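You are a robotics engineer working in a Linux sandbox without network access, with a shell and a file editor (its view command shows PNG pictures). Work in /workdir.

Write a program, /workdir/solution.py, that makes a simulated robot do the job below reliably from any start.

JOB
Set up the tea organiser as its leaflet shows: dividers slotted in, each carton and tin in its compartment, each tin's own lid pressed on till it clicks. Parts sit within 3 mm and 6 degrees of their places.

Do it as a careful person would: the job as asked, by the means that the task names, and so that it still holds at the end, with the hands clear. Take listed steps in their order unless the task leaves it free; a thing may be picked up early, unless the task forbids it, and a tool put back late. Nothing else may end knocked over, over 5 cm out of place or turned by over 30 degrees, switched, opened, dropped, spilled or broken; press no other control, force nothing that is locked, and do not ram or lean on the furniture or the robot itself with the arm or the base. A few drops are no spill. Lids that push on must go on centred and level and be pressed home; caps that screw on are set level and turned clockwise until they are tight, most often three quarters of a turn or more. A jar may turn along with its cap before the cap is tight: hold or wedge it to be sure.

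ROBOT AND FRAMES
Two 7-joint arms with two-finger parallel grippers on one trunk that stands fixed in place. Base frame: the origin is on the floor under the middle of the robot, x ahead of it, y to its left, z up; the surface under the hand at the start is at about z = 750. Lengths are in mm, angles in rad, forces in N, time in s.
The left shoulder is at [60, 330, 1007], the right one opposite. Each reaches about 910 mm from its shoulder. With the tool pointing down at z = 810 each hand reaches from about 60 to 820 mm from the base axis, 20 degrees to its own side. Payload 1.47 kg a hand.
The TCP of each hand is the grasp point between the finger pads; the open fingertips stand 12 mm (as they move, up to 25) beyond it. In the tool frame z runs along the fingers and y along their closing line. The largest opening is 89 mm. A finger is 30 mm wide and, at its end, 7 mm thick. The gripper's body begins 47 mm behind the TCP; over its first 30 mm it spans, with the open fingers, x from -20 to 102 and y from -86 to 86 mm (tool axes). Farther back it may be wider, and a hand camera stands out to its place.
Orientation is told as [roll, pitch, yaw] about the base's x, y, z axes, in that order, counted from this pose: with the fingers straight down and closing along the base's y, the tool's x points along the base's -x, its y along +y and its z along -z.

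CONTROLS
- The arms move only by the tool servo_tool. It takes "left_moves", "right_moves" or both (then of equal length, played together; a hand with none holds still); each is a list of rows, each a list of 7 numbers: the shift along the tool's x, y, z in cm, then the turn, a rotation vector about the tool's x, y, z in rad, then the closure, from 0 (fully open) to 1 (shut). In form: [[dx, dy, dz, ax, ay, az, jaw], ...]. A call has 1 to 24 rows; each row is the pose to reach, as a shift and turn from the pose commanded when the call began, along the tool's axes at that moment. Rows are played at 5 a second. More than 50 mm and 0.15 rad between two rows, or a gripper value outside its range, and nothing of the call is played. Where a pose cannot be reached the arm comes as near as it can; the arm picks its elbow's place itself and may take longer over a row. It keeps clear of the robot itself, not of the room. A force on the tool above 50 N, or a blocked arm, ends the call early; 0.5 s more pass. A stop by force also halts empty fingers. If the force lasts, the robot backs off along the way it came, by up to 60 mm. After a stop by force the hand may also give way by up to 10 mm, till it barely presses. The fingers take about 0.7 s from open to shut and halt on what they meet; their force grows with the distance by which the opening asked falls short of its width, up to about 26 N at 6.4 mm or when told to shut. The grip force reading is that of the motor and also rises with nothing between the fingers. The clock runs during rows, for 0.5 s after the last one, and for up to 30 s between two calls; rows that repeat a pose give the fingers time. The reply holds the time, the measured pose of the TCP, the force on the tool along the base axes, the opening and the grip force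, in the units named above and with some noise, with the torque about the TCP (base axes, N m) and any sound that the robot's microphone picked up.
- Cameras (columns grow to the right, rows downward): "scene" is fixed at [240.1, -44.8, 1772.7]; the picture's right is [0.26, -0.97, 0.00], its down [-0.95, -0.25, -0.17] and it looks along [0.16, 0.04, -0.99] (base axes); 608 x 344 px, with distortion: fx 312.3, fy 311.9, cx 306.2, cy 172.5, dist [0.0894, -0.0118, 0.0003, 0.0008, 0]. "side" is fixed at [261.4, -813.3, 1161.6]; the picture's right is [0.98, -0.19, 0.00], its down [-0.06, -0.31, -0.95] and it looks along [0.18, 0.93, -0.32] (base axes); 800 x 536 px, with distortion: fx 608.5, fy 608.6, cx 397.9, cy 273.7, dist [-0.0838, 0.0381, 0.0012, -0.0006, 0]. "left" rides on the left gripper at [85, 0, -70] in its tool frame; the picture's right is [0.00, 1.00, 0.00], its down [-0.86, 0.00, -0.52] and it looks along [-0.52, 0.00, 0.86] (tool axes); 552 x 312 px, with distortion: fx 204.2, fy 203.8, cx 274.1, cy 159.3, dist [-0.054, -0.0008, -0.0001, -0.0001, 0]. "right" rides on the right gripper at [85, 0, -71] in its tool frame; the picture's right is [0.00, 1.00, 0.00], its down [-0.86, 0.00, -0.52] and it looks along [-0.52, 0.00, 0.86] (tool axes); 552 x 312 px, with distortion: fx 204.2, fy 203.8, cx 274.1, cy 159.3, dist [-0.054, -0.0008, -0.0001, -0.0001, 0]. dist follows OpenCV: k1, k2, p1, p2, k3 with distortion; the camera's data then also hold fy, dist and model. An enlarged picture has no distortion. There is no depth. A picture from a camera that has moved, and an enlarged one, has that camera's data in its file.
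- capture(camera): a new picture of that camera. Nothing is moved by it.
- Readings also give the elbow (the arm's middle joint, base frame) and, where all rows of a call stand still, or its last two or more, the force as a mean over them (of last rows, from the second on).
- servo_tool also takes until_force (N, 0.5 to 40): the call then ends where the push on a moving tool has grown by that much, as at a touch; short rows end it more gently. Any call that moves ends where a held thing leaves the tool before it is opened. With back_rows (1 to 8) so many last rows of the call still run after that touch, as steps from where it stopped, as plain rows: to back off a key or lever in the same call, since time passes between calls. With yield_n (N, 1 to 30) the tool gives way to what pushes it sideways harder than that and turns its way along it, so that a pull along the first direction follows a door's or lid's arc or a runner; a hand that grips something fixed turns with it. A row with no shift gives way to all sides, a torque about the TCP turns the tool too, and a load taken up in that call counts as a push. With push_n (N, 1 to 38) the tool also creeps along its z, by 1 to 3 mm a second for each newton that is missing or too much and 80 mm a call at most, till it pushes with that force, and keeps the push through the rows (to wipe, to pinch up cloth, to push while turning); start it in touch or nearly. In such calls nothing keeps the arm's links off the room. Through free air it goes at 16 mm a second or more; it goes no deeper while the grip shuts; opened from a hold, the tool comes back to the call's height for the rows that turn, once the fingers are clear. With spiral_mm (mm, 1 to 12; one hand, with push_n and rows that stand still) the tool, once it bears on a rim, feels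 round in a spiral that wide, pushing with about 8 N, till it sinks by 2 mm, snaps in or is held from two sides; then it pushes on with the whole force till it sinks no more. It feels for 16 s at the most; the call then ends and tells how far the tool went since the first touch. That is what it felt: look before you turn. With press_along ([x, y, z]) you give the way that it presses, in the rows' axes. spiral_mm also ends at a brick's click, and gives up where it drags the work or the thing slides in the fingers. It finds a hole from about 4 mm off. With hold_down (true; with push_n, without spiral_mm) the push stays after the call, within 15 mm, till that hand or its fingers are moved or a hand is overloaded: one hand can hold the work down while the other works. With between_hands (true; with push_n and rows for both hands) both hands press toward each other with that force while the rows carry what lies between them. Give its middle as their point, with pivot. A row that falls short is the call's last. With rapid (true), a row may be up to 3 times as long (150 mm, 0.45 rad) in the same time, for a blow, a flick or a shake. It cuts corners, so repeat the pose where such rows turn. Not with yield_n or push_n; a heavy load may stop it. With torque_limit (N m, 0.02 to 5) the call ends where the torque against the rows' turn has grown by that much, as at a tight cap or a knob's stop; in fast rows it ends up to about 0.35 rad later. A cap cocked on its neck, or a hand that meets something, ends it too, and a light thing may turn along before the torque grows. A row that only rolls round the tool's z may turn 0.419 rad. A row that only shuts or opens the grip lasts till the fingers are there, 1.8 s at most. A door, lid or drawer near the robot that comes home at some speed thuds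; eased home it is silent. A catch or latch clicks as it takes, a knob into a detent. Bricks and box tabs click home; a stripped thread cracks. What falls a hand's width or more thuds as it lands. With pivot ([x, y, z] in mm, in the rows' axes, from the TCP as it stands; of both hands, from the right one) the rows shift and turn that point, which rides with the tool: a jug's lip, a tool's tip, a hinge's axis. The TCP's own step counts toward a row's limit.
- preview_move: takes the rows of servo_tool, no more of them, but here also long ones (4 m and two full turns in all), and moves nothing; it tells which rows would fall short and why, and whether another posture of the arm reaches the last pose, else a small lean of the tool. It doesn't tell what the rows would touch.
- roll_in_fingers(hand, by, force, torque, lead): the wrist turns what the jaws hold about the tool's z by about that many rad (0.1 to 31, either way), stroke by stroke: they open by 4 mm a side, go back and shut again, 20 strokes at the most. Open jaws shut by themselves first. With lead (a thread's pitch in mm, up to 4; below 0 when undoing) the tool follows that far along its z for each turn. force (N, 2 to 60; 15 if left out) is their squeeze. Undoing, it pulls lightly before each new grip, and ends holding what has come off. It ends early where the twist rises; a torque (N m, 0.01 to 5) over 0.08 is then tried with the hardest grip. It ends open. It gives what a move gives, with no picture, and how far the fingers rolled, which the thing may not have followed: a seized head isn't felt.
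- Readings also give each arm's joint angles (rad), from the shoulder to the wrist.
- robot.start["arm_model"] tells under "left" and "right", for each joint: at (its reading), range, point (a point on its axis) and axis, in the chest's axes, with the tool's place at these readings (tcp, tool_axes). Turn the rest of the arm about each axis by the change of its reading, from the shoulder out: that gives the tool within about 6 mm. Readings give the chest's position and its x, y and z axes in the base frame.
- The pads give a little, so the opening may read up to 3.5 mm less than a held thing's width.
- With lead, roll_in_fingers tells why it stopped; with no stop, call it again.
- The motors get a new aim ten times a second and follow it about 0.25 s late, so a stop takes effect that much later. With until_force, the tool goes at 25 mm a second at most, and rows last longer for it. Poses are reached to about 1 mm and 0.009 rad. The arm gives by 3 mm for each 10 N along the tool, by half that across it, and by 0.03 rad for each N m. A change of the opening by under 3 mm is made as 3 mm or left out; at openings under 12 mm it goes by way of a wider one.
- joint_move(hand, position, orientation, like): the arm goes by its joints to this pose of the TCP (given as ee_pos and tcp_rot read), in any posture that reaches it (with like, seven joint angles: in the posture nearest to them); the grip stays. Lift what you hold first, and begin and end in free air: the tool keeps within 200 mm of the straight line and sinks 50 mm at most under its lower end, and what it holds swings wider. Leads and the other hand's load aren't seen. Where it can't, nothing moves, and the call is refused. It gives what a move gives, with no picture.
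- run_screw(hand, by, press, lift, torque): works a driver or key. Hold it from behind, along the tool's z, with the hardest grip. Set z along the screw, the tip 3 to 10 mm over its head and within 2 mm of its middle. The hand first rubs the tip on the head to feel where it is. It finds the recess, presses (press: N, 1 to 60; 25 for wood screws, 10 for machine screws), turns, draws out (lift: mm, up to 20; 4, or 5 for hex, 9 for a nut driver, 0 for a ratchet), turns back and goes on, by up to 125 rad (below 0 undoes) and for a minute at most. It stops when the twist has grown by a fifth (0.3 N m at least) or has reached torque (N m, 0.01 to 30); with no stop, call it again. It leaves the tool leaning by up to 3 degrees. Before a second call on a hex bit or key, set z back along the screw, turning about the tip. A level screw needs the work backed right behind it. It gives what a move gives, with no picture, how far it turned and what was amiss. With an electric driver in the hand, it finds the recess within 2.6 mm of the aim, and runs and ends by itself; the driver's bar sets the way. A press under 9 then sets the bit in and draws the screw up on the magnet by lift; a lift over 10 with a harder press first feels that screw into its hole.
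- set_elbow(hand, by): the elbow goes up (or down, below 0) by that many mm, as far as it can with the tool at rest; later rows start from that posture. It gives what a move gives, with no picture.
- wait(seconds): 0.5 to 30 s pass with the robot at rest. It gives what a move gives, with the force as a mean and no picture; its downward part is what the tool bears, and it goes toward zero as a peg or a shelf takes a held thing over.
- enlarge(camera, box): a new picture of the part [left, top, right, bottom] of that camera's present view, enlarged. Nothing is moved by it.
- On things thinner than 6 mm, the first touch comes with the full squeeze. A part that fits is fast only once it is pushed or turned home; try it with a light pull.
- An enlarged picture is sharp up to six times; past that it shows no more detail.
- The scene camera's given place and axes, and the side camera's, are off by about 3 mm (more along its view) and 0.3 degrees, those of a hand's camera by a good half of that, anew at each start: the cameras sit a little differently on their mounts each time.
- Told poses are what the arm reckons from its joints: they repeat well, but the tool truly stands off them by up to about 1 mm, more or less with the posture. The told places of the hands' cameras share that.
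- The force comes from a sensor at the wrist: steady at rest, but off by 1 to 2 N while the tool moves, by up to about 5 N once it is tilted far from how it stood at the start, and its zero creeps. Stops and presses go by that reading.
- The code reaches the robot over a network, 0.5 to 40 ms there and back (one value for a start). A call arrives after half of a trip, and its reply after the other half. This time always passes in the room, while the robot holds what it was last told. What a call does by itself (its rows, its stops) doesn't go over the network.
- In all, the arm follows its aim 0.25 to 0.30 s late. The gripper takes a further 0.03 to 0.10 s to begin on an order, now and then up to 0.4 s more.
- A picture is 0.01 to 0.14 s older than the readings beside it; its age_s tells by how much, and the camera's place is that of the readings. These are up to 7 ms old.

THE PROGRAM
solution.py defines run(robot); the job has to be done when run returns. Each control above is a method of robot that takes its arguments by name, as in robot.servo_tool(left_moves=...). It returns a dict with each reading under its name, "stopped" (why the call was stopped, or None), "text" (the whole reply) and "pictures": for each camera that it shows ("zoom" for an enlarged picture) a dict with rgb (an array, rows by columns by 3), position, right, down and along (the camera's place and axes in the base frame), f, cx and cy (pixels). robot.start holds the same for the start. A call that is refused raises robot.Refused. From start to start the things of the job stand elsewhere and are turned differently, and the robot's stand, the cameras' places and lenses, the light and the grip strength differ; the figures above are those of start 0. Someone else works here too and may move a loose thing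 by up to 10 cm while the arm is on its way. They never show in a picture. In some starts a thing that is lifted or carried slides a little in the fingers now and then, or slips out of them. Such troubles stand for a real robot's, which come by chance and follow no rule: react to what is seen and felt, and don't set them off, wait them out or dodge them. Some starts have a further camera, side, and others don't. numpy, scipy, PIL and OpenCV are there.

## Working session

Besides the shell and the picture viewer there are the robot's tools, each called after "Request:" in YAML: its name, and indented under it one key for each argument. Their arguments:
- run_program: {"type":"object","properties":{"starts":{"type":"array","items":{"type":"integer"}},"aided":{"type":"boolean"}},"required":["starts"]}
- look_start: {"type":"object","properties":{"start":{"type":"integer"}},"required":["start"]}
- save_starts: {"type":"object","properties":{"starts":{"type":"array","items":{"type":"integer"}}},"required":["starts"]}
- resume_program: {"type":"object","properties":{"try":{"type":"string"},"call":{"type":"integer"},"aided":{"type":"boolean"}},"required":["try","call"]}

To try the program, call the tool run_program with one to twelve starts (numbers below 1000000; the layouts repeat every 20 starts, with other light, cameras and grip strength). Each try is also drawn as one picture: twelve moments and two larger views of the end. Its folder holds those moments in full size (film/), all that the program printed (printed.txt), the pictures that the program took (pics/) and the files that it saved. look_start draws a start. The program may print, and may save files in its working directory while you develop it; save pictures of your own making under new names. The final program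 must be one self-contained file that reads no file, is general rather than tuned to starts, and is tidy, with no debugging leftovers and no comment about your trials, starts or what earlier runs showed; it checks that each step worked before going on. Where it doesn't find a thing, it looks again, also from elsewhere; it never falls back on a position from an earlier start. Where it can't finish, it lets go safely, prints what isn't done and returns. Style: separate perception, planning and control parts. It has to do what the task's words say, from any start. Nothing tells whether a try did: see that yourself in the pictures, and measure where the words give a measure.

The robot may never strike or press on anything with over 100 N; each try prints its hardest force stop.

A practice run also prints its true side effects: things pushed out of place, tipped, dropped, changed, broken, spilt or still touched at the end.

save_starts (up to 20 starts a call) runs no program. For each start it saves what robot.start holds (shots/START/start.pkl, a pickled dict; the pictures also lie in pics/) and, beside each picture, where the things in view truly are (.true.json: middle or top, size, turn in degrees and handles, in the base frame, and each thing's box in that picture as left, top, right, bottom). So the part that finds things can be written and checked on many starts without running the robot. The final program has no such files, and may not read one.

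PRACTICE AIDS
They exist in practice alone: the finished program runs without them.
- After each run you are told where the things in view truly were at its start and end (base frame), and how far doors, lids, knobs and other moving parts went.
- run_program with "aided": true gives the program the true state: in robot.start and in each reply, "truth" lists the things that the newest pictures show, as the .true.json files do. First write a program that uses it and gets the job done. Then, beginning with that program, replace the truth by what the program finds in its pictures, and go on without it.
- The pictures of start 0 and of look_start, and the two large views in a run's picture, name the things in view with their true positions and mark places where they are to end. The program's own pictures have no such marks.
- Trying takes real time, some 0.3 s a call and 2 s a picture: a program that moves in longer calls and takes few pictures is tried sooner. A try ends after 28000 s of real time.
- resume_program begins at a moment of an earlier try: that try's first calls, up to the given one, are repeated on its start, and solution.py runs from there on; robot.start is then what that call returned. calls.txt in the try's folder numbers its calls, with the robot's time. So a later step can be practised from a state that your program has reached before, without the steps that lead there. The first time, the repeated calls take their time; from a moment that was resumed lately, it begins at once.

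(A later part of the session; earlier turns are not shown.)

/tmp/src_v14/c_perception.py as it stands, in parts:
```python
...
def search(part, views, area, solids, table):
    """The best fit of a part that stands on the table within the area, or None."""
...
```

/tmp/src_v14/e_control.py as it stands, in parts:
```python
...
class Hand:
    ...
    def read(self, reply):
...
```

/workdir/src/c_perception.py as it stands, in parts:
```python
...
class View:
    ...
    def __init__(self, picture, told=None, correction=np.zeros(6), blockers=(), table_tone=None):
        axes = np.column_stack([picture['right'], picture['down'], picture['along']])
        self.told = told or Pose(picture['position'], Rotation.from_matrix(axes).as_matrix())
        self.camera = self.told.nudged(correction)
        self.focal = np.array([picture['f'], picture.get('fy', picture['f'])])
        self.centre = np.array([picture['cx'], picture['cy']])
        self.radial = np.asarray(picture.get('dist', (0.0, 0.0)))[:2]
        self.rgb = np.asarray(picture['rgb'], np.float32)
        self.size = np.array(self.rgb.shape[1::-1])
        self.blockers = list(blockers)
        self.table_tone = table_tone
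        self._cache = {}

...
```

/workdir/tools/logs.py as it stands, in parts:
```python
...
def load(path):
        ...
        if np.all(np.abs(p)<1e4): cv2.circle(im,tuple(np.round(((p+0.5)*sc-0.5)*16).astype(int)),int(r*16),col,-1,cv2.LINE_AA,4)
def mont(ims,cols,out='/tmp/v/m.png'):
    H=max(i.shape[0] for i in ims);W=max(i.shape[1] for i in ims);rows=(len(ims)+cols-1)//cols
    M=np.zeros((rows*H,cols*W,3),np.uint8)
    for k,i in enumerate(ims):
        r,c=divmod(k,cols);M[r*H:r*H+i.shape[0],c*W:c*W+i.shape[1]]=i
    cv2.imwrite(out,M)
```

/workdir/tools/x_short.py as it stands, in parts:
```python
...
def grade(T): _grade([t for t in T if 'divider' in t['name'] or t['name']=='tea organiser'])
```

View /workdir/runs/058_start100/film.png

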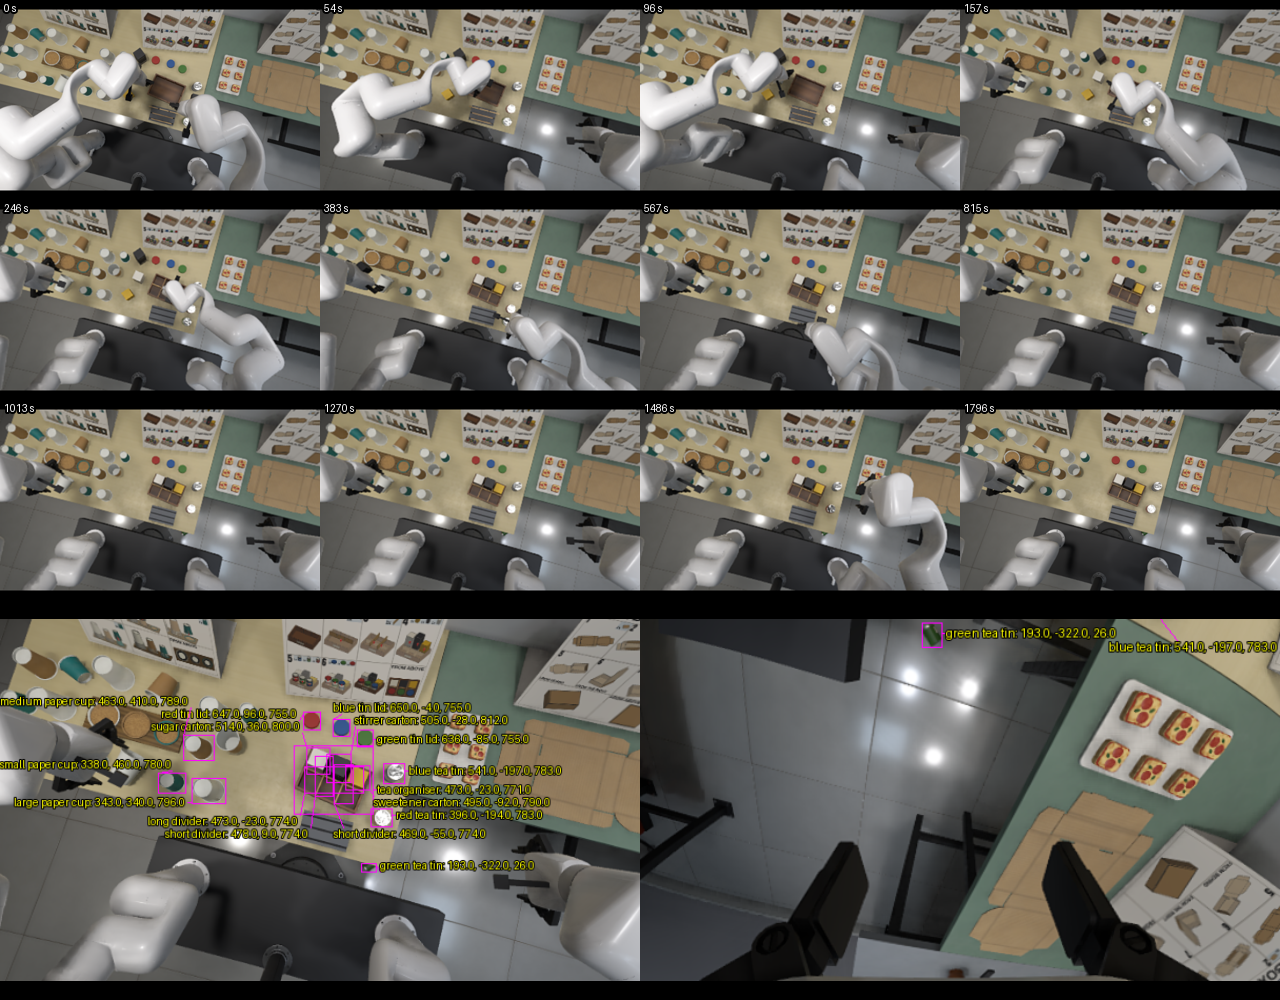

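```bash
cd /workdir; ls runs/058_start100 runs/058_start100/film; ls runs/058_start100/pics | wc -l; ls runs/058_start100/pics | grep png | tr '\n' ' ' | cut -c1-2500; echo; sed -n '215,300p' runs/058_start100/calls.txt | tr '\n' ';'
```

```text
runs/058_start100:
calls.txt
film
film.png
pics
printed.txt
solution.py

runs/058_start100/film:
00_0s.png
01_54s.png
02_96s.png
03_157s.png
04_246s.png
05_383s.png
06_567s.png
07_815s.png
08_1013s.png
09_1270s.png
10_1486s.png
11_1796s.png
524
000_left.png 000_right.png 000_scene.png 000_side.png 003_zoom.png 006_right.png 009_right.png 013_left.png 016_left.png 020_zoom.png 025_zoom.png 029_zoom.png 034_zoom.png 041_zoom.png 045_zoom.png 050_zoom.png 055_zoom.png 062_zoom.png 064_zoom.png 067_zoom.png 071_zoom.png 075_zoom.png 088_zoom.png 089_zoom.png 090_zoom.png 092_zoom.png 093_zoom.png 094_zoom.png 096_zoom.png 098_zoom.png 100_zoom.png 103_zoom.png 113_zoom.png 114_zoom.png 118_zoom.png 120_zoom.png 123_zoom.png 125_zoom.png 129_zoom.png 143_zoom.png 144_zoom.png 145_zoom.png 148_zoom.png 149_zoom.png 150_zoom.png 152_zoom.png 154_zoom.png 164_zoom.png 165_zoom.png 167_zoom.png 171_zoom.png 185_zoom.png 187_zoom.png 188_zoom.png 190_zoom.png 191_zoom.png 192_zoom.png 202_zoom.png 203_zoom.png 206_zoom.png 208_zoom.png 211_zoom.png 214_zoom.png 217_zoom.png 225_zoom.png 226_zoom.png 228_zoom.png 229_zoom.png 232_zoom.png 238_zoom.png 239_zoom.png 241_zoom.png 245_zoom.png 250_zoom.png 251_zoom.png 253_zoom.png 254_zoom.png 261_zoom.png 262_zoom.png 264_zoom.png 267_zoom.png 274_zoom.png 275_zoom.png 278_zoom.png 279_zoom.png 285_zoom.png 286_zoom.png 289_zoom.png 292_zoom.png 294_zoom.png 297_zoom.png 299_zoom.png 301_zoom.png 305_zoom.png 314_zoom.png 317_zoom.png 319_zoom.png 321_zoom.png 323_right.png 326_right.png 329_left.png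 331_left.png 336_zoom.png 338_zoom.png 340_zoom.png 342_zoom.png 345_right.png 347_right.png 350_left.png 352_left.png 357_zoom.png 359_zoom.png 361_zoom.png 363_zoom.png 365_right.png 368_right.png 371_left.png 373_left.png 378_zoom.png 380_zoom.png 382_zoom.png 384_zoom.png 386_right.png 388_right.png 392_left.png 394_left.png 399_zoom.png 401_zoom.png 403_zoom.png 405_zoom.png 407_right.png 409_right.png 413_left.png 415_left.png 419_zoom.png 421_zoom.png 424_zoom.png 426_zoom.png 428_right.png 430_right.png 433_left.png 435_left.png 440_zoom.png 442_zoom.png 444_zoom.png 446_zoom.png 448_right.png 450_right.png 453_left.png 456_left.png 460_zoom.png 462_zoom.png 464_zoom.png 466_zoom.png 469_right.png 471_right.png 474_left.png 476_left.png 480_zoom.png 483_zoom.png 485_zoom.png 487_zoom.png 489_right.png 491_right.png 494_left.png 496_left.png 501_zoom.png 503_zoom.png 505_zoom.png 507_zoom.png 509_right.png 511_right.png 514_left.png 516_left.png 521_zoom.png 523_zoom.png 525_zoom.png 527_zoom.png 529_right.png 531_right.png 534_left.png 536_left.png 541_zoom.png 543_zoom.png 545_zoom.png 547_zoom.png 549_right.png 551_right.png 554_left.png 556_left.png 56

215 314.7 s servo_tool;216 314.7 s enlarge;217 314.8 s enlarge;218 315.8 s servo_tool;219 315.8 s enlarge;220 315.9 s enlarge;221 318.0 s servo_tool;222 320.9 s servo_tool;223 322.0 s servo_tool;224 323.4 s servo_tool;225 324.7 s servo_tool;226 324.7 s enlarge;227 324.9 s enlarge;228 327.3 s joint_move;229 327.3 s enlarge;230 329.4 s servo_tool;231 332.1 s servo_tool;232 332.1 s enlarge;233 333.5 s servo_tool;234 335.4 s servo_tool;235 337.1 s servo_tool;236 342.4 s servo_tool;237 344.0 s servo_tool;238 344.0 s enlarge;239 344.0 s enlarge;240 345.4 s servo_tool;241 348.4 s servo_tool;242 348.4 s enlarge;243 348.4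 s enlarge;244 350.6 s servo_tool;245 353.4 s servo_tool;246 354.5 s servo_tool;247 355.7 s servo_tool;248 357.0 s servo_tool;249 357.0 s enlarge;250 357.3 s enlarge;251 358.4 s servo_tool;252 360.4 s joint_move;253 360.4 s enlarge;254 363.4 s joint_move;255 363.4 s enlarge;256 366.6 s joint_move;257 366.6 s enlarge;258 371.2 s joint_move;259 375.2 s joint_move;260 375.2 s enlarge;261 379.0 s joint_move;262 379.0 s enlarge;263 381.9 s joint_move;264 381.9 s enlarge;265 383.4 s servo_tool;266 387.9 s servo_tool;267 387.9 s enlarge;268 389.2 s servo_tool;269 390.8 s servo_tool;270 392.2 s servo_tool;271 395.0 s servo_tool;272 396.7 s servo_tool;273 397.7 s servo_tool;274 399.0 s servo_tool;275 401.0 s joint_move;276 401.0 s enlarge;277 404.1 s joint_move;278 404.1 s enlarge;279 407.2 s joint_move;280 407.2 s enlarge;281 420.1 s joint_move;282 420.1 s enlarge;283 423.6 s joint_move;284 423.6 s capture;285 428.8 s joint_move;286 428.8 s capture;287 432.9 s joint_move;288 437.0 s joint_move;289 437.0 s capture;290 442.2 s joint_move;291 442.2 s capture;292 466.2 s joint_move;293 467.1 s servo_tool;294 471.1 s joint_move;295 471.1 s enlarge;296 474.2 s joint_move;297 474.2 s enlarge;298 477.3 s joint_move;299 477.3 s enlarge;300 487.7 s joint_move;
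```

```bash
cd /workdir; python3 - <<'E'
import cv2,json,numpy as np
d='runs/058_start100/pics/'
ims=[]
for n in (297,299,301,305,314,317,319,321):
    im=cv2.imread(d+'%03d_zoom.png'%n);j=json.load(open(d+'%03d_zoom.json'%n));print(n,im.shape,{k:np.round(v,2).tolist() for k,v in j.items() if k in('position','along','f')})
    im=cv2.resize(im,(480,272));cv2.putText(im,str(n),(5,20),0,0.7,(0,255,255),2);ims.append(im)
cv2.imwrite('/tmp/v/m.png',np.vstack([np.hstack(ims[i:i+2]) for i in range(0,8,2)]))
E
```

```text
297 (315, 552, 3) {'position': [400.0, -191.0, 1019.9], 'along': [-0.51, -0.0, -0.86], 'f': 829.7}
299 (315, 552, 3) {'position': [232.0, -175.5, 1020.0], 'along': [0.51, -0.09, -0.86], 'f': 669.5}
301 (315, 552, 3) {'position': [330.4, -106.2, 1019.1], 'along': [-0.09, -0.51, -0.86], 'f': 669.5}
305 (315, 552, 3) {'position': [329.9, -106.1, 919.2], 'along': [-0.09, -0.51, -0.86], 'f': 426.5}
314 (315, 552, 3) {'position': [221.8, -96.4, 1039.3], 'along': [0.49, -0.17, -0.86], 'f': 237.8}
317 (315, 552, 3) {'position': [461.5, -74.3, 1039.2], 'along': [-0.44, -0.28, -0.85], 'f': 233.6}
319 (315, 552, 3) {'position': [339.9, -280.8, 1039.5], 'along': [0.06, 0.51, -0.86], 'f': 270.2}
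321 (346, 608, 3) {'position': [322.4, -27.0, 1786.4], 'along': [0.08, 0.02, -1.0], 'f': 493.9}
```

View /tmp/v/m.png

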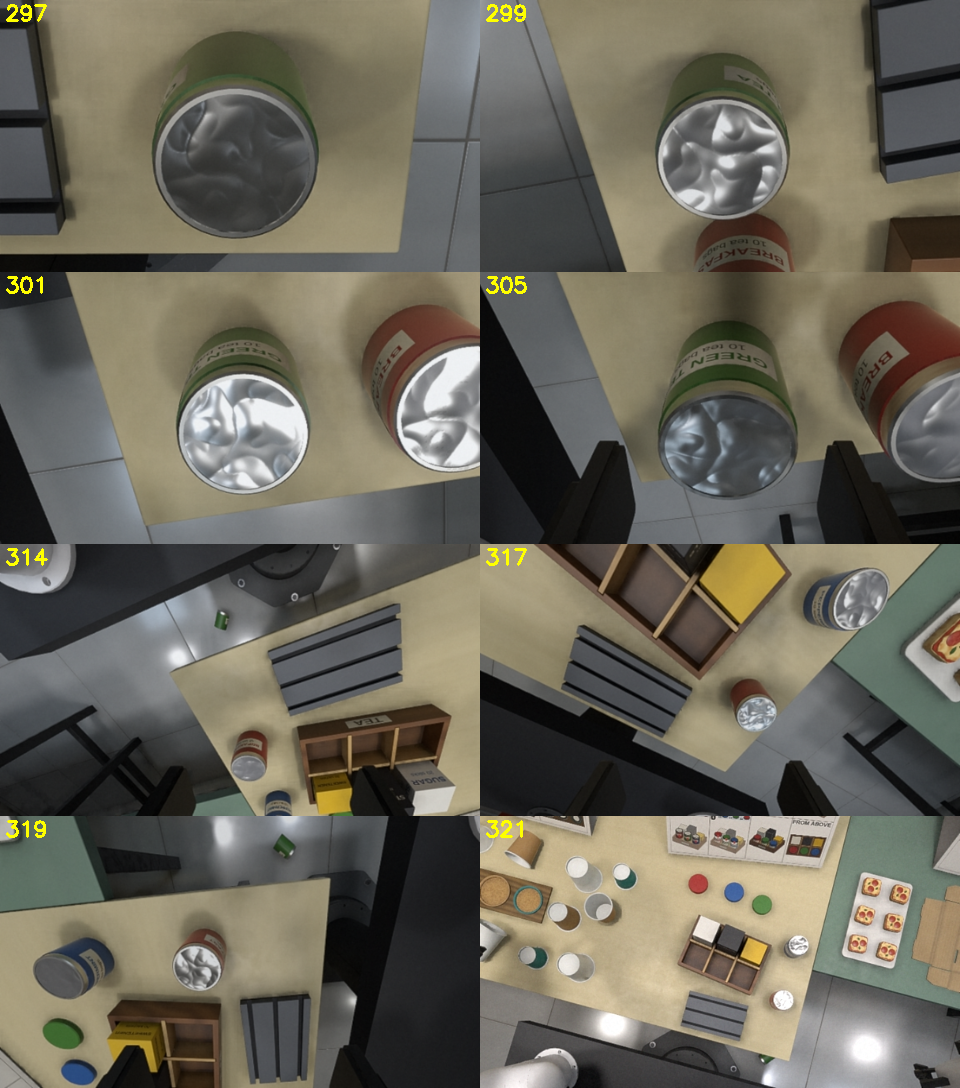

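```bash
cd /workdir; cat > /tmp/drops.py <<'E'
import glob,re,numpy as np
for f in sorted(glob.glob('/workdir/runs/0[2-5]*/trace.txt')):
    L=open(f).read().split('\n');held=None
    for i,l in enumerate(L):
        m=re.search(r' take \w+ (.*?)None -> None',l)
        if m: held=m.group(1)
        if 'left the tool' in l and held and 'tin' in held:
            forced=any('DROP' in x for x in L[max(0,i-3):i+1]) or 'harness' in l
            p=np.array(eval(re.search(r'\[.*?\]',l.split('}')[-1]).group(0)))
            r=next((x for x in L[i:] if 'REFIND '+held in x),'')
            t=re.search(r'true (\[.*?\]) (\S+) (\S+)',r)
            print(f.split('/')[-2],'F' if forced else 'R',held,p.round(0),*( [np.array(eval(t.group(1))),'tilt',t.group(3),'dist %.0f'%np.linalg.norm(np.array(eval(t.group(1)))[:2]-p[:2])] if t else ['?']))
E
python3 /tmp/drops.py
```

```text
026_start0 F green tin [ 356. -134.  896.] [ 314. -101.  791.] tilt 90 dist 53
026_start1 F green tin [ 410. -130.  884.] [ 445. -123.  783.] tilt 0 dist 36
026_start2 F green tin [443. -39. 885.] [418. -70. 798.] tilt 0 dist 39
026_start2 F red tin [ 484. -112.  884.] [ 456. -108.  783.] tilt 0 dist 29
026_start2 F blue tin [ 603. -150.  884.] [ 682. -161.  776.] tilt 90 dist 79
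026_start4 F green tin [ 377. -236.  909.] [ 394. -218.  783.] tilt 0 dist 25
027_start0 F green tin [396. -79. 884.] [ 349. -102.  791.] tilt 90 dist 52
027_start0 F red tin [ 415. -106.  890.] [ 466. -199.  776.] tilt 90 dist 106
027_start0 R red tin [ 447. -200.  878.] [ 485. -190.  776.] tilt 90 dist 39
027_start0 F blue tin [ 524. -176.  904.] [ 556. -223.  783.] tilt 0 dist 58
027_start1 F green tin [435. -98. 884.] [ 374. -154.  776.] tilt 90 dist 83
027_start1 R green tin [ 363. -163.  882.] [ 358. -182.  783.] tilt 0 dist 19
027_start1 R green tin [ 397. -137.  885.] [ 381. -173.  783.] tilt 0 dist 40
027_start1 F red tin [483. -83. 903.] [ 473. -204.  776.] tilt 90 dist 121
027_start1 R red tin [ 476. -168.  884.] [ 426. -562.   26.] tilt 90 dist 397
027_start4 F green tin [ 372. -247.  908.] [ 367. -197.  783.] tilt 0 dist 50
027_start4 F red tin [ 448. -186.  884.] [ 437. -221.  783.] tilt 0 dist 37
027_start4 F blue tin [ 508. -154.  917.] [ 419. -247.  776.] tilt 90 dist 129
027_start5 F green tin [ 305. -142.  885.] [ 288. -215.  776.] tilt 90 dist 74
027_start5 F red tin [397.  -2. 926.] [418. -62. 803.] tilt 50 dist 64
027_start5 F blue tin [434. -99. 917.] [ 448. -129.  783.] tilt 0 dist 33
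028_start23 R green tin [ 271. -164.  885.] [ 242. -231.  776.] tilt 90 dist 73
030_start25 R green tin [ 303. -144.  883.] [ 208. -208.  776.] tilt 90 dist 114
030_start25 R green tin [ 213. -222.  855.] [ 144. -258.  766.] tilt 90 dist 78
034_start12 R green tin [ 317. -183.  884.] [ 313. -187.  783.] tilt 0 dist 6
034_start12 R blue tin [ 430. -251.  872.] [ 422. -244.  783.] tilt 0 dist 10
034_start43 R green tin [ 262. -174.  879.] [ 279. -205.  776.] tilt 90 dist 35
041_start68 R green tin [373. -15. 884.] [ 560. -235.  776.] tilt 90 dist 288
```

```bash
cd /workdir; cat > tools/grade.py <<'E'
# grade.py: reads lines "START: x y yaw of organiser; then 12 x (x y z yaw)" in the order of the printed list
import sys,numpy as np
N=['long','short','short','red','green','blue','sugar','stirrer','sweet','rlid','glid','blid']
W=[(0,0,774,0,180),(32.5,0,774,90,180),(32.5,0,774,90,180),(-65,-32.5,789,0,360),(0,-32.5,789,0,360),(65,-32.5,789,0,360),(-65,32.5,800,0,90),(0,32.5,812,0,90),(65,32.5,790,0,90),(-65,-32.5,819,0,1e-9),(0,-32.5,819,0,1e-9),(65,-32.5,819,0,1e-9)]
for l in sys.stdin:
    if ':' not in l: continue
    s,r=l.split(':');g=[np.array(x.split(),float) for x in r.split(';')];o=g[0];a=np.radians(o[2]);R=np.array([[np.cos(a),np.sin(a)],[-np.sin(a),np.cos(a)]]);out=[]
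    for n,w,p in zip(N,W,g[1:]):
        q=R@(p[:2]-o[:2])
        if n=='short': q[0]=abs(q[0])
        t=0 if len(p)<4 else abs((p[3]-o[2]-w[3]+w[4]/2)%w[4]-w[4]/2)
        out.append((np.linalg.norm(np.r_[q,p[2]]-w[:3]),t,n))
    d=max(out);t=max(out,key=lambda x:x[1]);print(s,len(out),'worst %.1f mm (%s), %.0f deg (%s)'%(d[0],d[2],t[1],t[2]))
E
python3 tools/grade.py <<'E'
101: 542 -5 -91; 542 -5 774 -91; 542 -37 774 179; 543 28 774 179; 509 61 789 -92; 511 -4 789 -91; 508 -70 789 -92; 574 59 800 89; 574 -7 812 0; 573 -72 790 179; 509 61 819; 511 -4 819; 508 -70 819
102: 527 31 -96; 527 32 774 -96; 524 -1 774 -6; 531 64 774 -6; 502 100 789 -98; 495 36 789 -95; 488 -29 789 -98; 568 91 800 174; 560 27 812 83; 552 -38 790 174; 502 100 819; 495 36 819; 488 -29 819
103: 451 7 -89; 451 7 774 -89; 452 -26 774 -180; 451 39 774 1; 418 72 789 -91; 419 7 789 -87; 418 -58 789 -88; 483 71 800 -89; 485 6 812 -89; 483 -58 790 0; 418 72 819; 419 7 819; 418 -58 819
104: 503 -50 -90; 503 -50 774 -90; 503 -82 774 -180; 503 -17 774 -180; 472 15 789 -89; 471 -49 789 -90; 470 -114 789 -90; 536 15 800 -90; 535 -50 812 90; 535 -115 790 180; 472 15 819; 471 -49 819; 470 -114 819
E
md5sum solution.py
```

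```text
101 12 worst 1.7 mm (red), 1 deg (red)
102 12 worst 2.3 mm (sugar), 2 deg (red)
103 12 worst 2.2 mm (stirrer), 2 deg (red)
104 12 worst 1.5 mm (red), 1 deg (red)
f27a2c401e3686fdf0b7e87a603783ab  solution.py
```

Request:
run_program:
  starts: [105,106,107,108,109,110]

```text
start 105: the program ran to its end; ended at 706 s after 467 calls; force stops 0; side effects: none; picture: runs/059_start105/film.png
truly, at the start (base frame, mm): tea organiser middle [438.0, 8.0, 771.0], turned -83.0 degrees; long divider middle [320.0, -71.0, 772.0], turned -90.0 degrees; short divider middle [250.0, -72.0, 772.0], turned -90.0 degrees; short divider middle [285.0, -71.0, 772.0], turned -90.0 degrees; red tea tin middle [393.0, -162.0, 783.0], turned -34.0 degrees; green tea tin middle [261.0, -205.0, 783.0], turned -130.0 degrees; blue tea tin middle [494.0, -212.0, 783.0], turned -25.0 degrees; sugar carton middle [512.0, 201.0, 794.0], turned -80.0 degrees; stirrer carton middle [587.0, 105.0, 806.0], turned 39.0 degrees; sweetener carton middle [329.0, 211.0, 784.0], turned 38.0 degrees; red tin lid middle [611.0, -88.0, 755.0], turned -65.0 degrees; green tin lid middle [604.0, -210.0, 755.0], turned -14.0 degrees; blue tin lid middle [587.0, 6.0, 755.0], turned 2.0 degrees; medium paper cup middle [453.0, 315.0, 789.0], turned -70.0 degrees; large paper cup middle [293.0, 340.0, 796.0], turned -43.0 degrees; small paper cup middle [560.0, 290.0, 780.0], turned 98.0 degrees
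truly, at the end (base frame, mm): tea organiser middle [438.0, 9.0, 771.0], turned -83.0 degrees; long divider middle [438.0, 9.0, 774.0], turned -83.0 degrees; short divider middle [442.0, -23.0, 774.0], turned -173.0 degrees; short divider middle [434.0, 41.0, 774.0], turned -173.0 degrees; red tea tin middle [398.0, 70.0, 789.0], turned -84.0 degrees; green tea tin middle [404.0, 5.0, 789.0], turned -84.0 degrees; blue tea tin middle [414.0, -60.0, 789.0], turned -84.0 degrees; sugar carton middle [462.0, 77.0, 800.0], turned -83.0 degrees; stirrer carton middle [471.0, 12.0, 812.0], turned 7.0 degrees; sweetener carton middle [477.0, -53.0, 790.0], turned 7.0 degrees; red tin lid middle [398.0, 70.0, 819.0], turned -36.0 degrees; green tin lid middle [404.0, 5.0, 819.0], turned 15.0 degrees; blue tin lid middle [414.0, -60.0, 819.0], turned -13.0 degrees; medium paper cup middle [413.0, 410.0, 789.0], turned -43.0 degrees; small paper cup middle [288.0, 460.0, 780.0], turned -43.0 degrees; large paper cup middle [293.0, 340.0, 796.0], turned -43.0 degrees

start 106: the program ran to its end; ended at 735 s after 480 calls; force stops 0; side effects: none; picture: runs/059_start106/film.png
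truly, at the start (base frame, mm): tea organiser middle [518.0, -39.0, 771.0], turned -90.0 degrees; long divider middle [368.0, -3.0, 772.0], turned -76.0 degrees; short divider middle [301.0, -20.0, 772.0], turned -76.0 degrees; short divider middle [335.0, -12.0, 772.0], turned -76.0 degrees; red tea tin middle [406.0, -203.0, 783.0], turned -61.0 degrees; green tea tin middle [302.0, -221.0, 783.0], turned -90.0 degrees; blue tea tin middle [524.0, -234.0, 783.0], turned -178.0 degrees; sugar carton middle [451.0, 147.0, 794.0], turned -56.0 degrees; stirrer carton middle [650.0, -81.0, 806.0], turned 123.0 degrees; sweetener carton middle [362.0, 151.0, 784.0], turned 171.0 degrees; red tin lid middle [654.0, 41.0, 755.0], turned 97.0 degrees; green tin lid middle [607.0, -230.0, 755.0], turned 83.0 degrees; blue tin lid middle [559.0, 122.0, 755.0], turned -155.0 degrees; large paper cup middle [343.0, 290.0, 796.0], turned -43.0 degrees; medium paper cup middle [503.0, 265.0, 789.0], turned -70.0 degrees; medium paper cup middle [463.0, 360.0, 789.0], turned -43.0 degrees
truly, at the end (base frame, mm): tea organiser middle [519.0, -38.0, 771.0], turned -90.0 degrees; long divider middle [519.0, -37.0, 774.0], turned -90.0 degrees; short divider middle [519.0, -70.0, 774.0], turned 180.0 degrees; short divider middle [520.0, -5.0, 774.0], turned 0.0 degrees; red tea tin middle [487.0, 27.0, 789.0], turned -90.0 degrees; green tea tin middle [486.0, -36.0, 789.0], turned -91.0 degrees; blue tea tin middle [485.0, -103.0, 789.0], turned -90.0 degrees; sugar carton middle [551.0, 28.0, 800.0], turned -90.0 degrees; stirrer carton middle [552.0, -37.0, 812.0], turned 89.0 degrees; sweetener carton middle [552.0, -103.0, 790.0], turned 180.0 degrees; red tin lid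 middle [487.0, 27.0, 819.0], turned 90.0 degrees; green tin lid middle [486.0, -36.0, 819.0], turned 99.0 degrees; blue tin lid middle [485.0, -103.0, 819.0], turned -155.0 degrees; small paper cup middle [338.0, 410.0, 780.0], turned -43.0 degrees; large paper cup middle [343.0, 545.0, 783.0], turned 47.0 degrees; large paper cup middle [343.0, 290.0, 796.0], turned -43.0 degrees

start 107: the program ran to its end; ended at 667 s after 431 calls; force stops 0; side effects: none; picture: runs/059_start107/film.png
truly, at the start (base frame, mm): tea organiser middle [536.0, -36.0, 771.0], turned -98.0 degrees; long divider middle [414.0, 21.0, 772.0], turned -93.0 degrees; short divider middle [344.0, 25.0, 772.0], turned -93.0 degrees; short divider middle [379.0, 23.0, 772.0], turned -93.0 degrees; red tea tin middle [459.0, -199.0, 783.0], turned -9.0 degrees; green tea tin middle [373.0, -177.0, 783.0], turned -72.0 degrees; blue tea tin middle [697.0, -250.0, 783.0], turned 23.0 degrees; sugar carton middle [695.0, 130.0, 794.0], turned 142.0 degrees; stirrer carton middle [613.0, 123.0, 806.0], turned -92.0 degrees; sweetener carton middle [377.0, 231.0, 784.0], turned 61.0 degrees; red tin lid middle [511.0, 139.0, 755.0], turned -141.0 degrees; green tin lid middle [706.0, -83.0, 755.0], turned -82.0 degrees; blue tin lid middle [679.0, -5.0, 755.0], turned -89.0 degrees; large paper cup middle [393.0, 340.0, 796.0], turned -43.0 degrees; medium paper cup middle [553.0, 315.0, 789.0], turned -70.0 degrees; divider stand middle [379.0, 23.0, 757.0], turned -93.0 degrees
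truly, at the end (base frame, mm): tea organiser middle [536.0, -36.0, 771.0], turned -98.0 degrees; long divider middle [536.0, -36.0, 774.0], turned -98.0 degrees; short divider middle [531.0, -68.0, 774.0], turned -8.0 degrees; short divider middle [540.0, -4.0, 774.0], turned -8.0 degrees; red tea tin middle [513.0, 34.0, 789.0], turned -100.0 degrees; green tea tin middle [504.0, -31.0, 789.0], turned -97.0 degrees; blue tea tin middle [494.0, -95.0, 789.0], turned -99.0 degrees; sugar carton middle [578.0, 24.0, 800.0], turned 172.0 degrees; stirrer carton middle [568.0, -42.0, 812.0], turned -98.0 degrees; sweetener carton middle [559.0, -105.0, 790.0], turned 81.0 degrees; red tin lid middle [513.0, 34.0, 819.0], turned -165.0 degrees; green tin lid middle [504.0, -31.0, 819.0], turned 7.0 degrees; blue tin lid middle [494.0, -95.0, 819.0], turned 142.0 degrees; small paper cup middle [388.0, 460.0, 780.0], turned -43.0 degrees; large paper cup middle [393.0, 340.0, 796.0], turned -43.0 degrees; large paper cup middle [393.0, 595.0, 783.0], turned 47.0 degrees

start 108: the program ran to its end; ended at 726 s after 461 calls; force stops 0; side effects: none; picture: runs/059_start108/film.png
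truly, at the start (base frame, mm): tea organiser middle [448.0, 51.0, 771.0], turned -89.0 degrees; long divider middle [329.0, 63.0, 772.0], turned -87.0 degrees; short divider middle [259.0, 60.0, 772.0], turned -87.0 degrees; short divider middle [294.0, 61.0, 772.0], turned -87.0 degrees; red tea tin middle [666.0, -169.0, 783.0], turned -76.0 degrees; green tea tin middle [325.0, -89.0, 783.0], turned -174.0 degrees; blue tea tin middle [455.0, -115.0, 783.0], turned -17.0 degrees; sugar carton middle [439.0, 215.0, 794.0], turned -91.0 degrees; stirrer carton middle [330.0, 232.0, 806.0], turned -144.0 degrees; sweetener carton middle [241.0, 268.0, 784.0], turned -3.0 degrees; red tin lid middle [576.0, 214.0, 755.0], turned -13.0 degrees; green tin lid middle [573.0, -123.0, 755.0], turned 61.0 degrees; blue tin lid middle [594.0, 10.0, 755.0], turned 171.0 degrees; small paper cup middle [560.0, 340.0, 780.0], turned 98.0 degrees; large paper cup middle [533.0, 440.0, 796.0], turned 98.0 degrees; medium paper cup middle [453.0, 365.0, 789.0], turned -70.0 degrees
truly, at the end (base frame, mm): tea organiser middle [448.0, 51.0, 771.0], turned -89.0 degrees; long divider middle [448.0, 51.0, 774.0], turned -90.0 degrees; short divider middle [449.0, 19.0, 774.0], turned 0.0 degrees; short divider middle [448.0, 83.0, 774.0], turned 1.0 degrees; red tea tin middle [415.0, 116.0, 789.0], turned -93.0 degrees; green tea tin middle [417.0, 50.0, 789.0], turned -89.0 degrees; blue tea tin middle [417.0, -15.0, 789.0], turned -90.0 degrees; sugar carton middle [480.0, 117.0, 800.0], turned -89.0 degrees; stirrer carton middle [480.0, 50.0, 812.0], turned -179.0 degrees; sweetener carton middle [482.0, -13.0, 790.0], turned 1.0 degrees; red tin lid middle [415.0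, 116.0, 819.0], turned -35.0 degrees; green tin lid middle [417.0, 50.0, 819.0], turned 84.0 degrees; blue tin lid middle [417.0, -15.0, 819.0], turned 141.0 degrees; large paper cup middle [293.0, 390.0, 796.0], turned -43.0 degrees; medium paper cup middle [413.0, 460.0, 789.0], turned -43.0 degrees; small paper cup middle [288.0, 510.0, 780.0], turned -43.0 degrees
truly, parts that move: pizza box right front ear turns from 90 (shut) to 0 (open) degrees: -0 at the start, -0 to -0 on the way, -0 at the end

start 109: the program ran to its end; ended at 724 s after 471 calls; force stops 0; side effects: none; picture: runs/059_start109/film.png
truly, at the start (base frame, mm): tea organiser middle [453.0, -50.0, 771.0], turned -90.0 degrees; long divider middle [326.0, -33.0, 772.0], turned -81.0 degrees; short divider middle [257.0, -44.0, 772.0], turned -81.0 degrees; short divider middle [292.0, -39.0, 772.0], turned -81.0 degrees; red tea tin middle [374.0, -227.0, 783.0], turned -176.0 degrees; green tea tin middle [283.0, -243.0, 783.0], turned 164.0 degrees; blue tea tin middle [466.0, -216.0, 783.0], turned -145.0 degrees; sugar carton middle [464.0, 158.0, 794.0], turned 28.0 degrees; stirrer carton middle [305.0, 120.0, 806.0], turned -156.0 degrees; sweetener carton middle [613.0, 136.0, 784.0], turned 135.0 degrees; red tin lid middle [580.0, -86.0, 755.0], turned -60.0 degrees; green tin lid middle [573.0, -302.0, 755.0], turned -84.0 degrees; blue tin lid middle [599.0, -186.0, 755.0], turned 16.0 degrees; medium paper cup middle [453.0, 265.0, 789.0], turned -70.0 degrees; small paper cup middle [560.0, 240.0, 780.0], turned 98.0 degrees; large paper cup middle [293.0, 290.0, 796.0], turned -43.0 degrees
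truly, at the end (base frame, mm): tea organiser middle [454.0, -49.0, 771.0], turned -90.0 degrees; long divider middle [454.0, -49.0, 774.0], turned -90.0 degrees; short divider middle [454.0, -81.0, 774.0], turned 180.0 degrees; short divider middle [454.0, -17.0, 774.0], turned 180.0 degrees; red tea tin middle [422.0, 17.0, 789.0], turned -91.0 degrees; green tea tin middle [421.0, -50.0, 789.0], turned -88.0 degrees; blue tea tin middle [421.0, -114.0, 789.0], turned -90.0 degrees; sugar carton middle [486.0, 15.0, 800.0], turned 0.0 degrees; stirrer carton middle [486.0, -49.0, 812.0], turned 179.0 degrees; sweetener carton middle [486.0, -114.0, 790.0], turned 90.0 degrees; red tin lid middle [422.0, 17.0, 819.0], turned -75.0 degrees; green tin lid middle [421.0, -50.0, 819.0], turned -44.0 degrees; blue tin lid middle [421.0, -114.0, 819.0], turned 30.0 degrees; small paper cup middle [288.0, 410.0, 780.0], turned -43.0 degrees; medium paper cup middle [413.0, 360.0, 789.0], turned -43.0 degrees; large paper cup middle [293.0, 545.0, 783.0], turned 47.0 degrees

start 110: the program ran to its end; ended at 1407 s after 815 calls; force stops 0; side effects: none; picture: runs/059_start110/film.png
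truly, at the start (base frame, mm): tea organiser middle [503.0, 50.0, 771.0], turned -90.0 degrees; long divider middle [381.0, 78.0, 772.0], turned -99.0 degrees; short divider middle [312.0, 89.0, 772.0], turned -99.0 degrees; short divider middle [347.0, 84.0, 772.0], turned -99.0 degrees; red tea tin middle [406.0, -118.0, 783.0], turned 38.0 degrees; green tea tin middle [541.0, -114.0, 783.0], turned -104.0 degrees; blue tea tin middle [531.0, -202.0, 783.0], turned 140.0 degrees; sugar carton middle [645.0, 257.0, 794.0], turned 103.0 degrees; stirrer carton middle [545.0, 235.0, 806.0], turned -66.0 degrees; sweetener carton middle [329.0, 227.0, 784.0], turned -179.0 degrees; red tin lid middle [637.0, 140.0, 755.0], turned -92.0 degrees; green tin lid middle [668.0, -169.0, 755.0], turned -110.0 degrees; blue tin lid middle [630.0, 58.0, 755.0], turned 71.0 degrees; large paper cup middle [343.0, 390.0, 796.0], turned -43.0 degrees; divider stand middle [347.0, 84.0, 757.0], turned -99.0 degrees; medium paper cup middle [503.0, 365.0, 789.0], turned -70.0 degrees
truly, at the end (base frame, mm): tea organiser middle [503.0, 50.0, 771.0], turned -90.0 degrees; long divider middle [503.0, 50.0, 774.0], turned 90.0 degrees; short divider middle [503.0, 17.0, 774.0], turned -180.0 degrees; short divider middle [502.0, 82.0, 774.0], turned -180.0 degrees; red tea tin middle [471.0, 114.0, 789.0], turned -91.0 degrees; green tea tin middle [470.0, 49.0, 789.0], turned -89.0 degrees; blue tea tin middle [470.0, -15.0, 789.0], turned -87.0 degrees; sugar carton middle [535.0, 115.0, 800.0], turned 90.0 degrees; stirrer carton middle [534.0, 49.0, 812.0], turned -90.0 degrees; sweetener carton middle [536.0, -16.0, 790.0], turned -180.0 degrees; red tin lid middle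 [471.0, 114.0, 819.0], turned -126.0 degrees; green tin lid middle [470.0, 49.0, 819.0], turned -49.0 degrees; blue tin lid middle [470.0, -15.0, 819.0], turned 72.0 degrees; large paper cup middle [343.0, 390.0, 796.0], turned -43.0 degrees; small paper cup middle [338.0, 510.0, 780.0], turned -43.0 degrees; medium paper cup middle [463.0, 460.0, 789.0], turned -43.0 degrees
truly, parts that move: pizza box right front ear turns from 90 (shut) to 0 (open) degrees: -0 at the start, -0 to -0 on the way, -0 at the end
```

```bash
cd /workdir; python3 tools/grade.py <<'E'
105: 438 9 -83; 438 9 774 -83; 442 -23 774 -173; 434 41 774 -173; 398 70 789 -84; 404 5 789 -84; 414 -60 789 -84; 462 77 800 -83; 471 12 812 7; 477 -53 790 7; 398 70 819; 404 5 819; 414 -60 819
106: 519 -38 -90; 519 -37 774 -90; 519 -70 774 180; 520 -5 774 0; 487 27 789 -90; 486 -36 789 -91; 485 -103 789 -90; 551 28 800 -90; 552 -37 812 89; 552 -103 790 180; 487 27 819; 486 -36 819; 485 -103 819
107: 536 -36 -98; 536 -36 774 -98; 531 -68 774 -8; 540 -4 774 -8; 513 34 789 -100; 504 -31 789 -97; 494 -95 789 -99; 578 24 800 172; 568 -42 812 -98; 559 -105 790 81; 513 34 819; 504 -31 819; 494 -95 819
108: 448 51 -89; 448 51 774 -90; 449 19 774 0; 448 83 774 1; 415 116 789 -93; 417 50 789 -89; 417 -15 789 -90; 480 117 800 -89; 480 50 812 -179; 482 -13 790 1; 415 116 819; 417 50 819; 417 -15 819
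109: 454 -49 -90; 454 -49 774 -90; 454 -81 774 180; 454 -17 774 180; 422 17 789 -91; 421 -50 789 -88; 421 -114 789 -90; 486 15 800 0; 486 -49 812 179; 486 -114 790 90; 422 17 819; 421 -50 819; 421 -114 819
110: 503 50 -90; 503 50 774 90; 503 17 774 -180; 502 82 774 -180; 471 114 789 -91; 470 49 789 -89; 470 -15 789 -87; 535 115 800 90; 534 49 812 -90; 536 -16 790 -180; 471 114 819; 470 49 819; 470 -15 819
E
cat runs/05[89]_start1[01]*/printed.txt; md5sum solution.py runs/059_start110/solution.py
```

```text
105 12 worst 1.9 mm (sweet), 1 deg (red)
106 12 worst 2.1 mm (green), 1 deg (green)
107 12 worst 1.5 mm (stirrer), 2 deg (red)
108 12 worst 1.6 mm (stirrer), 4 deg (red)
109 12 worst 1.1 mm (red), 2 deg (green)
110 12 worst 1.8 mm (stirrer), 3 deg (blue)
Stopped (green tin: it was not found). Not done: green tin, red tin, blue tin, green lid, red lid, blue lid.
f27a2c401e3686fdf0b7e87a603783ab  solution.py
f27a2c401e3686fdf0b7e87a603783ab  runs/059_start110/solution.py
```

View /workdir/runs/059_start110/film.png

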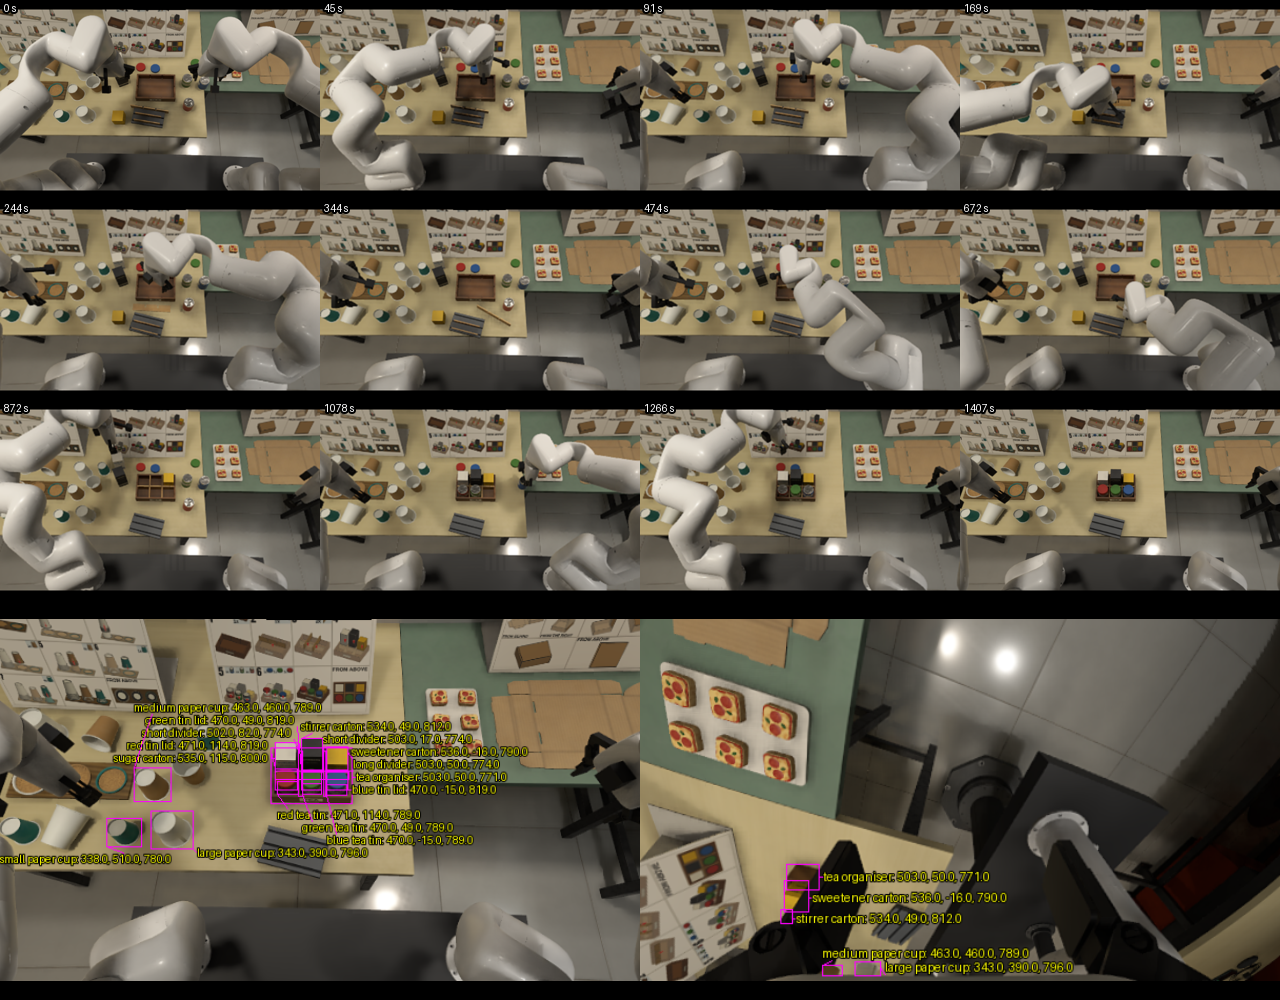

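```bash
cd /workdir; awk '{printf "%s:%d%s ", $1,$2,substr($4,1,1)}' runs/059_start110/calls.txt | cut -c1-4200; echo; ls runs/059_start110/pics | grep png | tr '\n' ' ' | sed 's/.png//g; s/_zoom/z/g' | cut -c1-1500
```

```text
1:2j 2:4j 3:4e 4:10j 5:10c 6:15j 7:15c 8:19j 9:25j 10:25c 11:30j 12:30c 13:39j 14:40s 15:40e 16:41s 17:44j 18:45s 19:45e 20:46s 21:48j 22:49s 23:49e 24:50s 25:53j 26:54s 27:54e 28:56s 29:59j 30:61j 31:62s 32:62e 33:63s 34:65j 35:66s 36:66e 37:67s 38:70j 39:71s 40:71e 41:72s 42:75j 43:76s 44:76e 45:91s 46:93j 47:94s 48:96j 49:96e 50:100j 51:100e 52:103j 53:103e 54:110j 55:110e 56:112s 57:118s 58:118e 59:119w 60:120w 61:121w 62:123s 63:124s 64:125s 65:126w 66:127w 67:128w 68:131s 69:132s 70:134s 71:135s 72:137j 73:137e 74:140j 75:140e 76:143j 77:143e 78:168j 79:170s 80:177s 81:179s 82:181s 83:183s 84:185s 85:186j 86:186e 87:189j 88:189e 89:192j 90:192e 91:194s 92:196j 93:196e 94:199j 95:199e 96:202j 97:202e 98:214j 99:220j 100:221s 101:228s 102:230s 103:232s 104:234s 105:236s 106:237j 107:237e 108:240j 109:240e 110:243j 111:243e 112:255j 113:256s 114:262s 115:263w 116:264w 117:265w 118:268s 119:269s 120:270s 121:271w 122:272w 123:273w 124:276s 125:278s 126:281j 127:285j 128:287s 129:288s 130:290s 131:292s 132:293s 133:294s 134:298j 135:302j 136:308s 137:311s 138:313s 139:316s 140:317s 141:319s 142:321s 143:322j 144:323e 145:326j 146:326e 147:329j 148:329e 149:344j 150:347j 151:347e 152:349s 153:355s 154:355e 155:356w 156:357w 157:358w 158:360s 159:361s 160:362s 161:363w 162:364w 163:365w 164:370s 165:370e 166:370e 167:370e 168:372s 169:372e 170:372e 171:372e 172:373s 173:373e 174:375s 175:375e 176:376s 177:376e 178:378s 179:378e 180:379s 181:379e 182:380w 183:381w 184:383w 185:385s 186:386w 187:387w 188:388w 189:390s 190:391w 191:392w 192:393w 193:394s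 194:395w 195:396w 196:397w 197:398s 198:400s 199:401w 200:402w 201:403w 202:405s 203:406w 204:407w 205:408w 206:410s 207:411w 208:412w 209:413w 210:414s 211:415w 212:416w 213:417w 214:418s 215:420s 216:421w 217:422w 218:423w 219:424s 220:425s 221:426w 222:427w 223:428w 224:430s 225:430e 226:430e 227:430e 228:430e 229:432s 230:432e 231:433s 232:433e 233:435s 234:435e 235:436s 236:436e 237:438s 238:438e 239:439s 240:439e 241:441s 242:441e 243:442w 244:443w 245:444w 246:450s 247:451s 248:452w 249:453w 250:454w 251:456s 252:457w 253:458w 254:459w 255:460s 256:461s 257:462w 258:464w 259:465w 260:466s 261:467s 262:468w 263:469w 264:470w 265:471s 266:472s 267:473w 268:475w 269:476w 270:477s 271:478s 272:479w 273:480w 274:481w 275:482s 276:483s 277:484w 278:485w 279:486w 280:487s 281:489s 282:490w 283:491w 284:492w 285:493s 286:494s 287:495s 288:496s 289:497s 290:498s 291:500s 292:502s 293:503s 294:507j 295:507e 296:510j 297:510e 298:513j 299:513e 300:531j 301:534j 302:536s 303:542s 304:544s 305:546s 306:547s 307:549s 308:551j 309:552e 310:555j 311:555e 312:558j 313:558e 314:572j 315:574s 316:579s 317:580w 318:581w 319:582w 320:585s 321:586s 322:587s 323:588w 324:589w 325:590w 326:593s 327:596s 328:598j 329:602j 330:604s 331:605s 332:608s 333:609s 334:610s 335:611s 336:615j 337:616j 338:621s 339:625s 340:627s 341:629s 342:630s 343:632s 344:634j 345:634e 346:637j 347:637e 348:641j 349:641e 350:658j 351:658e 352:659s 353:665s 354:665e 355:666w 356:667w 357:668w 358:670s 359:672s 360:673s 361:674w 362:675w 363:676w 364:681s 365:681e 366:681e 367:681e 368:683s 369:683e 370:683e 371:683e 372:684s 373:684e 374:686s 375:686e 376:687s 377:687e 378:689w 379:690w 380:691w 381:696s 382:698s 383:699w 384:700w 385:701w 386:702s 387:703s 388:704w 389:705w 390:707w 391:708s 392:709s 393:710s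 394:712s 395:713s 396:713e 397:714e 398:715s 399:718j 400:718e 401:721j 402:721e 403:724j 404:724e 405:727j 406:731j 407:731e 408:732s 409:738s 410:738e 411:739w 412:740w 413:741w 414:743s 415:744s 416:745s 417:746w 418:747w 419:748w 420:753s 421:755s 422:755e 423:755e 424:755e 425:756s 426:756e 427:756e 428:756e 429:758s 430:758e 431:759w 432:760w 433:761w 434:767s 435:769s 436:770s 437:771s 438:773s 439:773e 440:773e 441:776j 442:776e 443:778s 444:784s 445:784e 446:785w 447:786w 448:787w 449:788s 450:790s 451:791s 452:792s 453:793w 454:794w 455:795w 456:801s 457:802s 458:802e 459:802e 460:802e 461:804s 462:805s 463:805e 464:805e 465:805e 466:806s 467:806e 468:808w 469:809w 470:810w 471:815s 472:817s 473:819s 474:820s 475:822s 476:822e 477:822e 478:823s 479:825j 480:825e 481:828j 482:828e 483:831j 484:831e 485:

000_left 000_right 000_scene 000_side 003z 006_right 009_right 013_left 016_left 020z 025z 029z 034z 041z 046z 050z 055z 062z 064z 067z 070z 074z 091z 094z 096z 107z 110z 112z 115z 118z 120z 132z 134z 137z 174z 177z 179z 183z 186z 198z 199z 200z 202z 203z 204z 206z 208z 210z 212z 214z 261z 262z 263z 264z 266z 268z 270z 272z 274z 276z 278z 334z 336z 338z 349z 351z 353z 387z 390z 392z 394z 397z 409z 410z 411z 413z 414z 415z 417z 419z 421z 441z 442z 445z 447z 449z 452z 455z 468z 469z 470z 472z 473z 474z 476z 485z 486z 488z 491z 505z 506z 507z 510z 511z 512z 514z 523z 524z 527z 530z 532z 534z 537z 545z 546z 548z 549z 555z 556z 559z 562z 568z 569z 571z 572z 578z 579z 581z 584z 589z 590z 593z 594z 600z 601z 604z 606z 608z 610z 611z 614z 624z 625z 628z 631z 633z 636z 638z 640z 643z 648z 649z 652z 653z 655z 662z 663z 665z 667z 669z 672z 677z 678z 680z 681z 683z 689z 690z 692z 694z 698z 704z 705z 707z 708z 714z 715z 718z 720z 722z 724z 727z 737z 739z 741z 755z 757z 760z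 763z 766z 771z 772z 773z 775z 787z 788z 792z 795z 803z 805z 807z 809z 812z 817z 818z 819z 821z 823z 836z 837z 839z 842z 847z 848z 849z 851z 863z 864z 867z 869z 871z 
```

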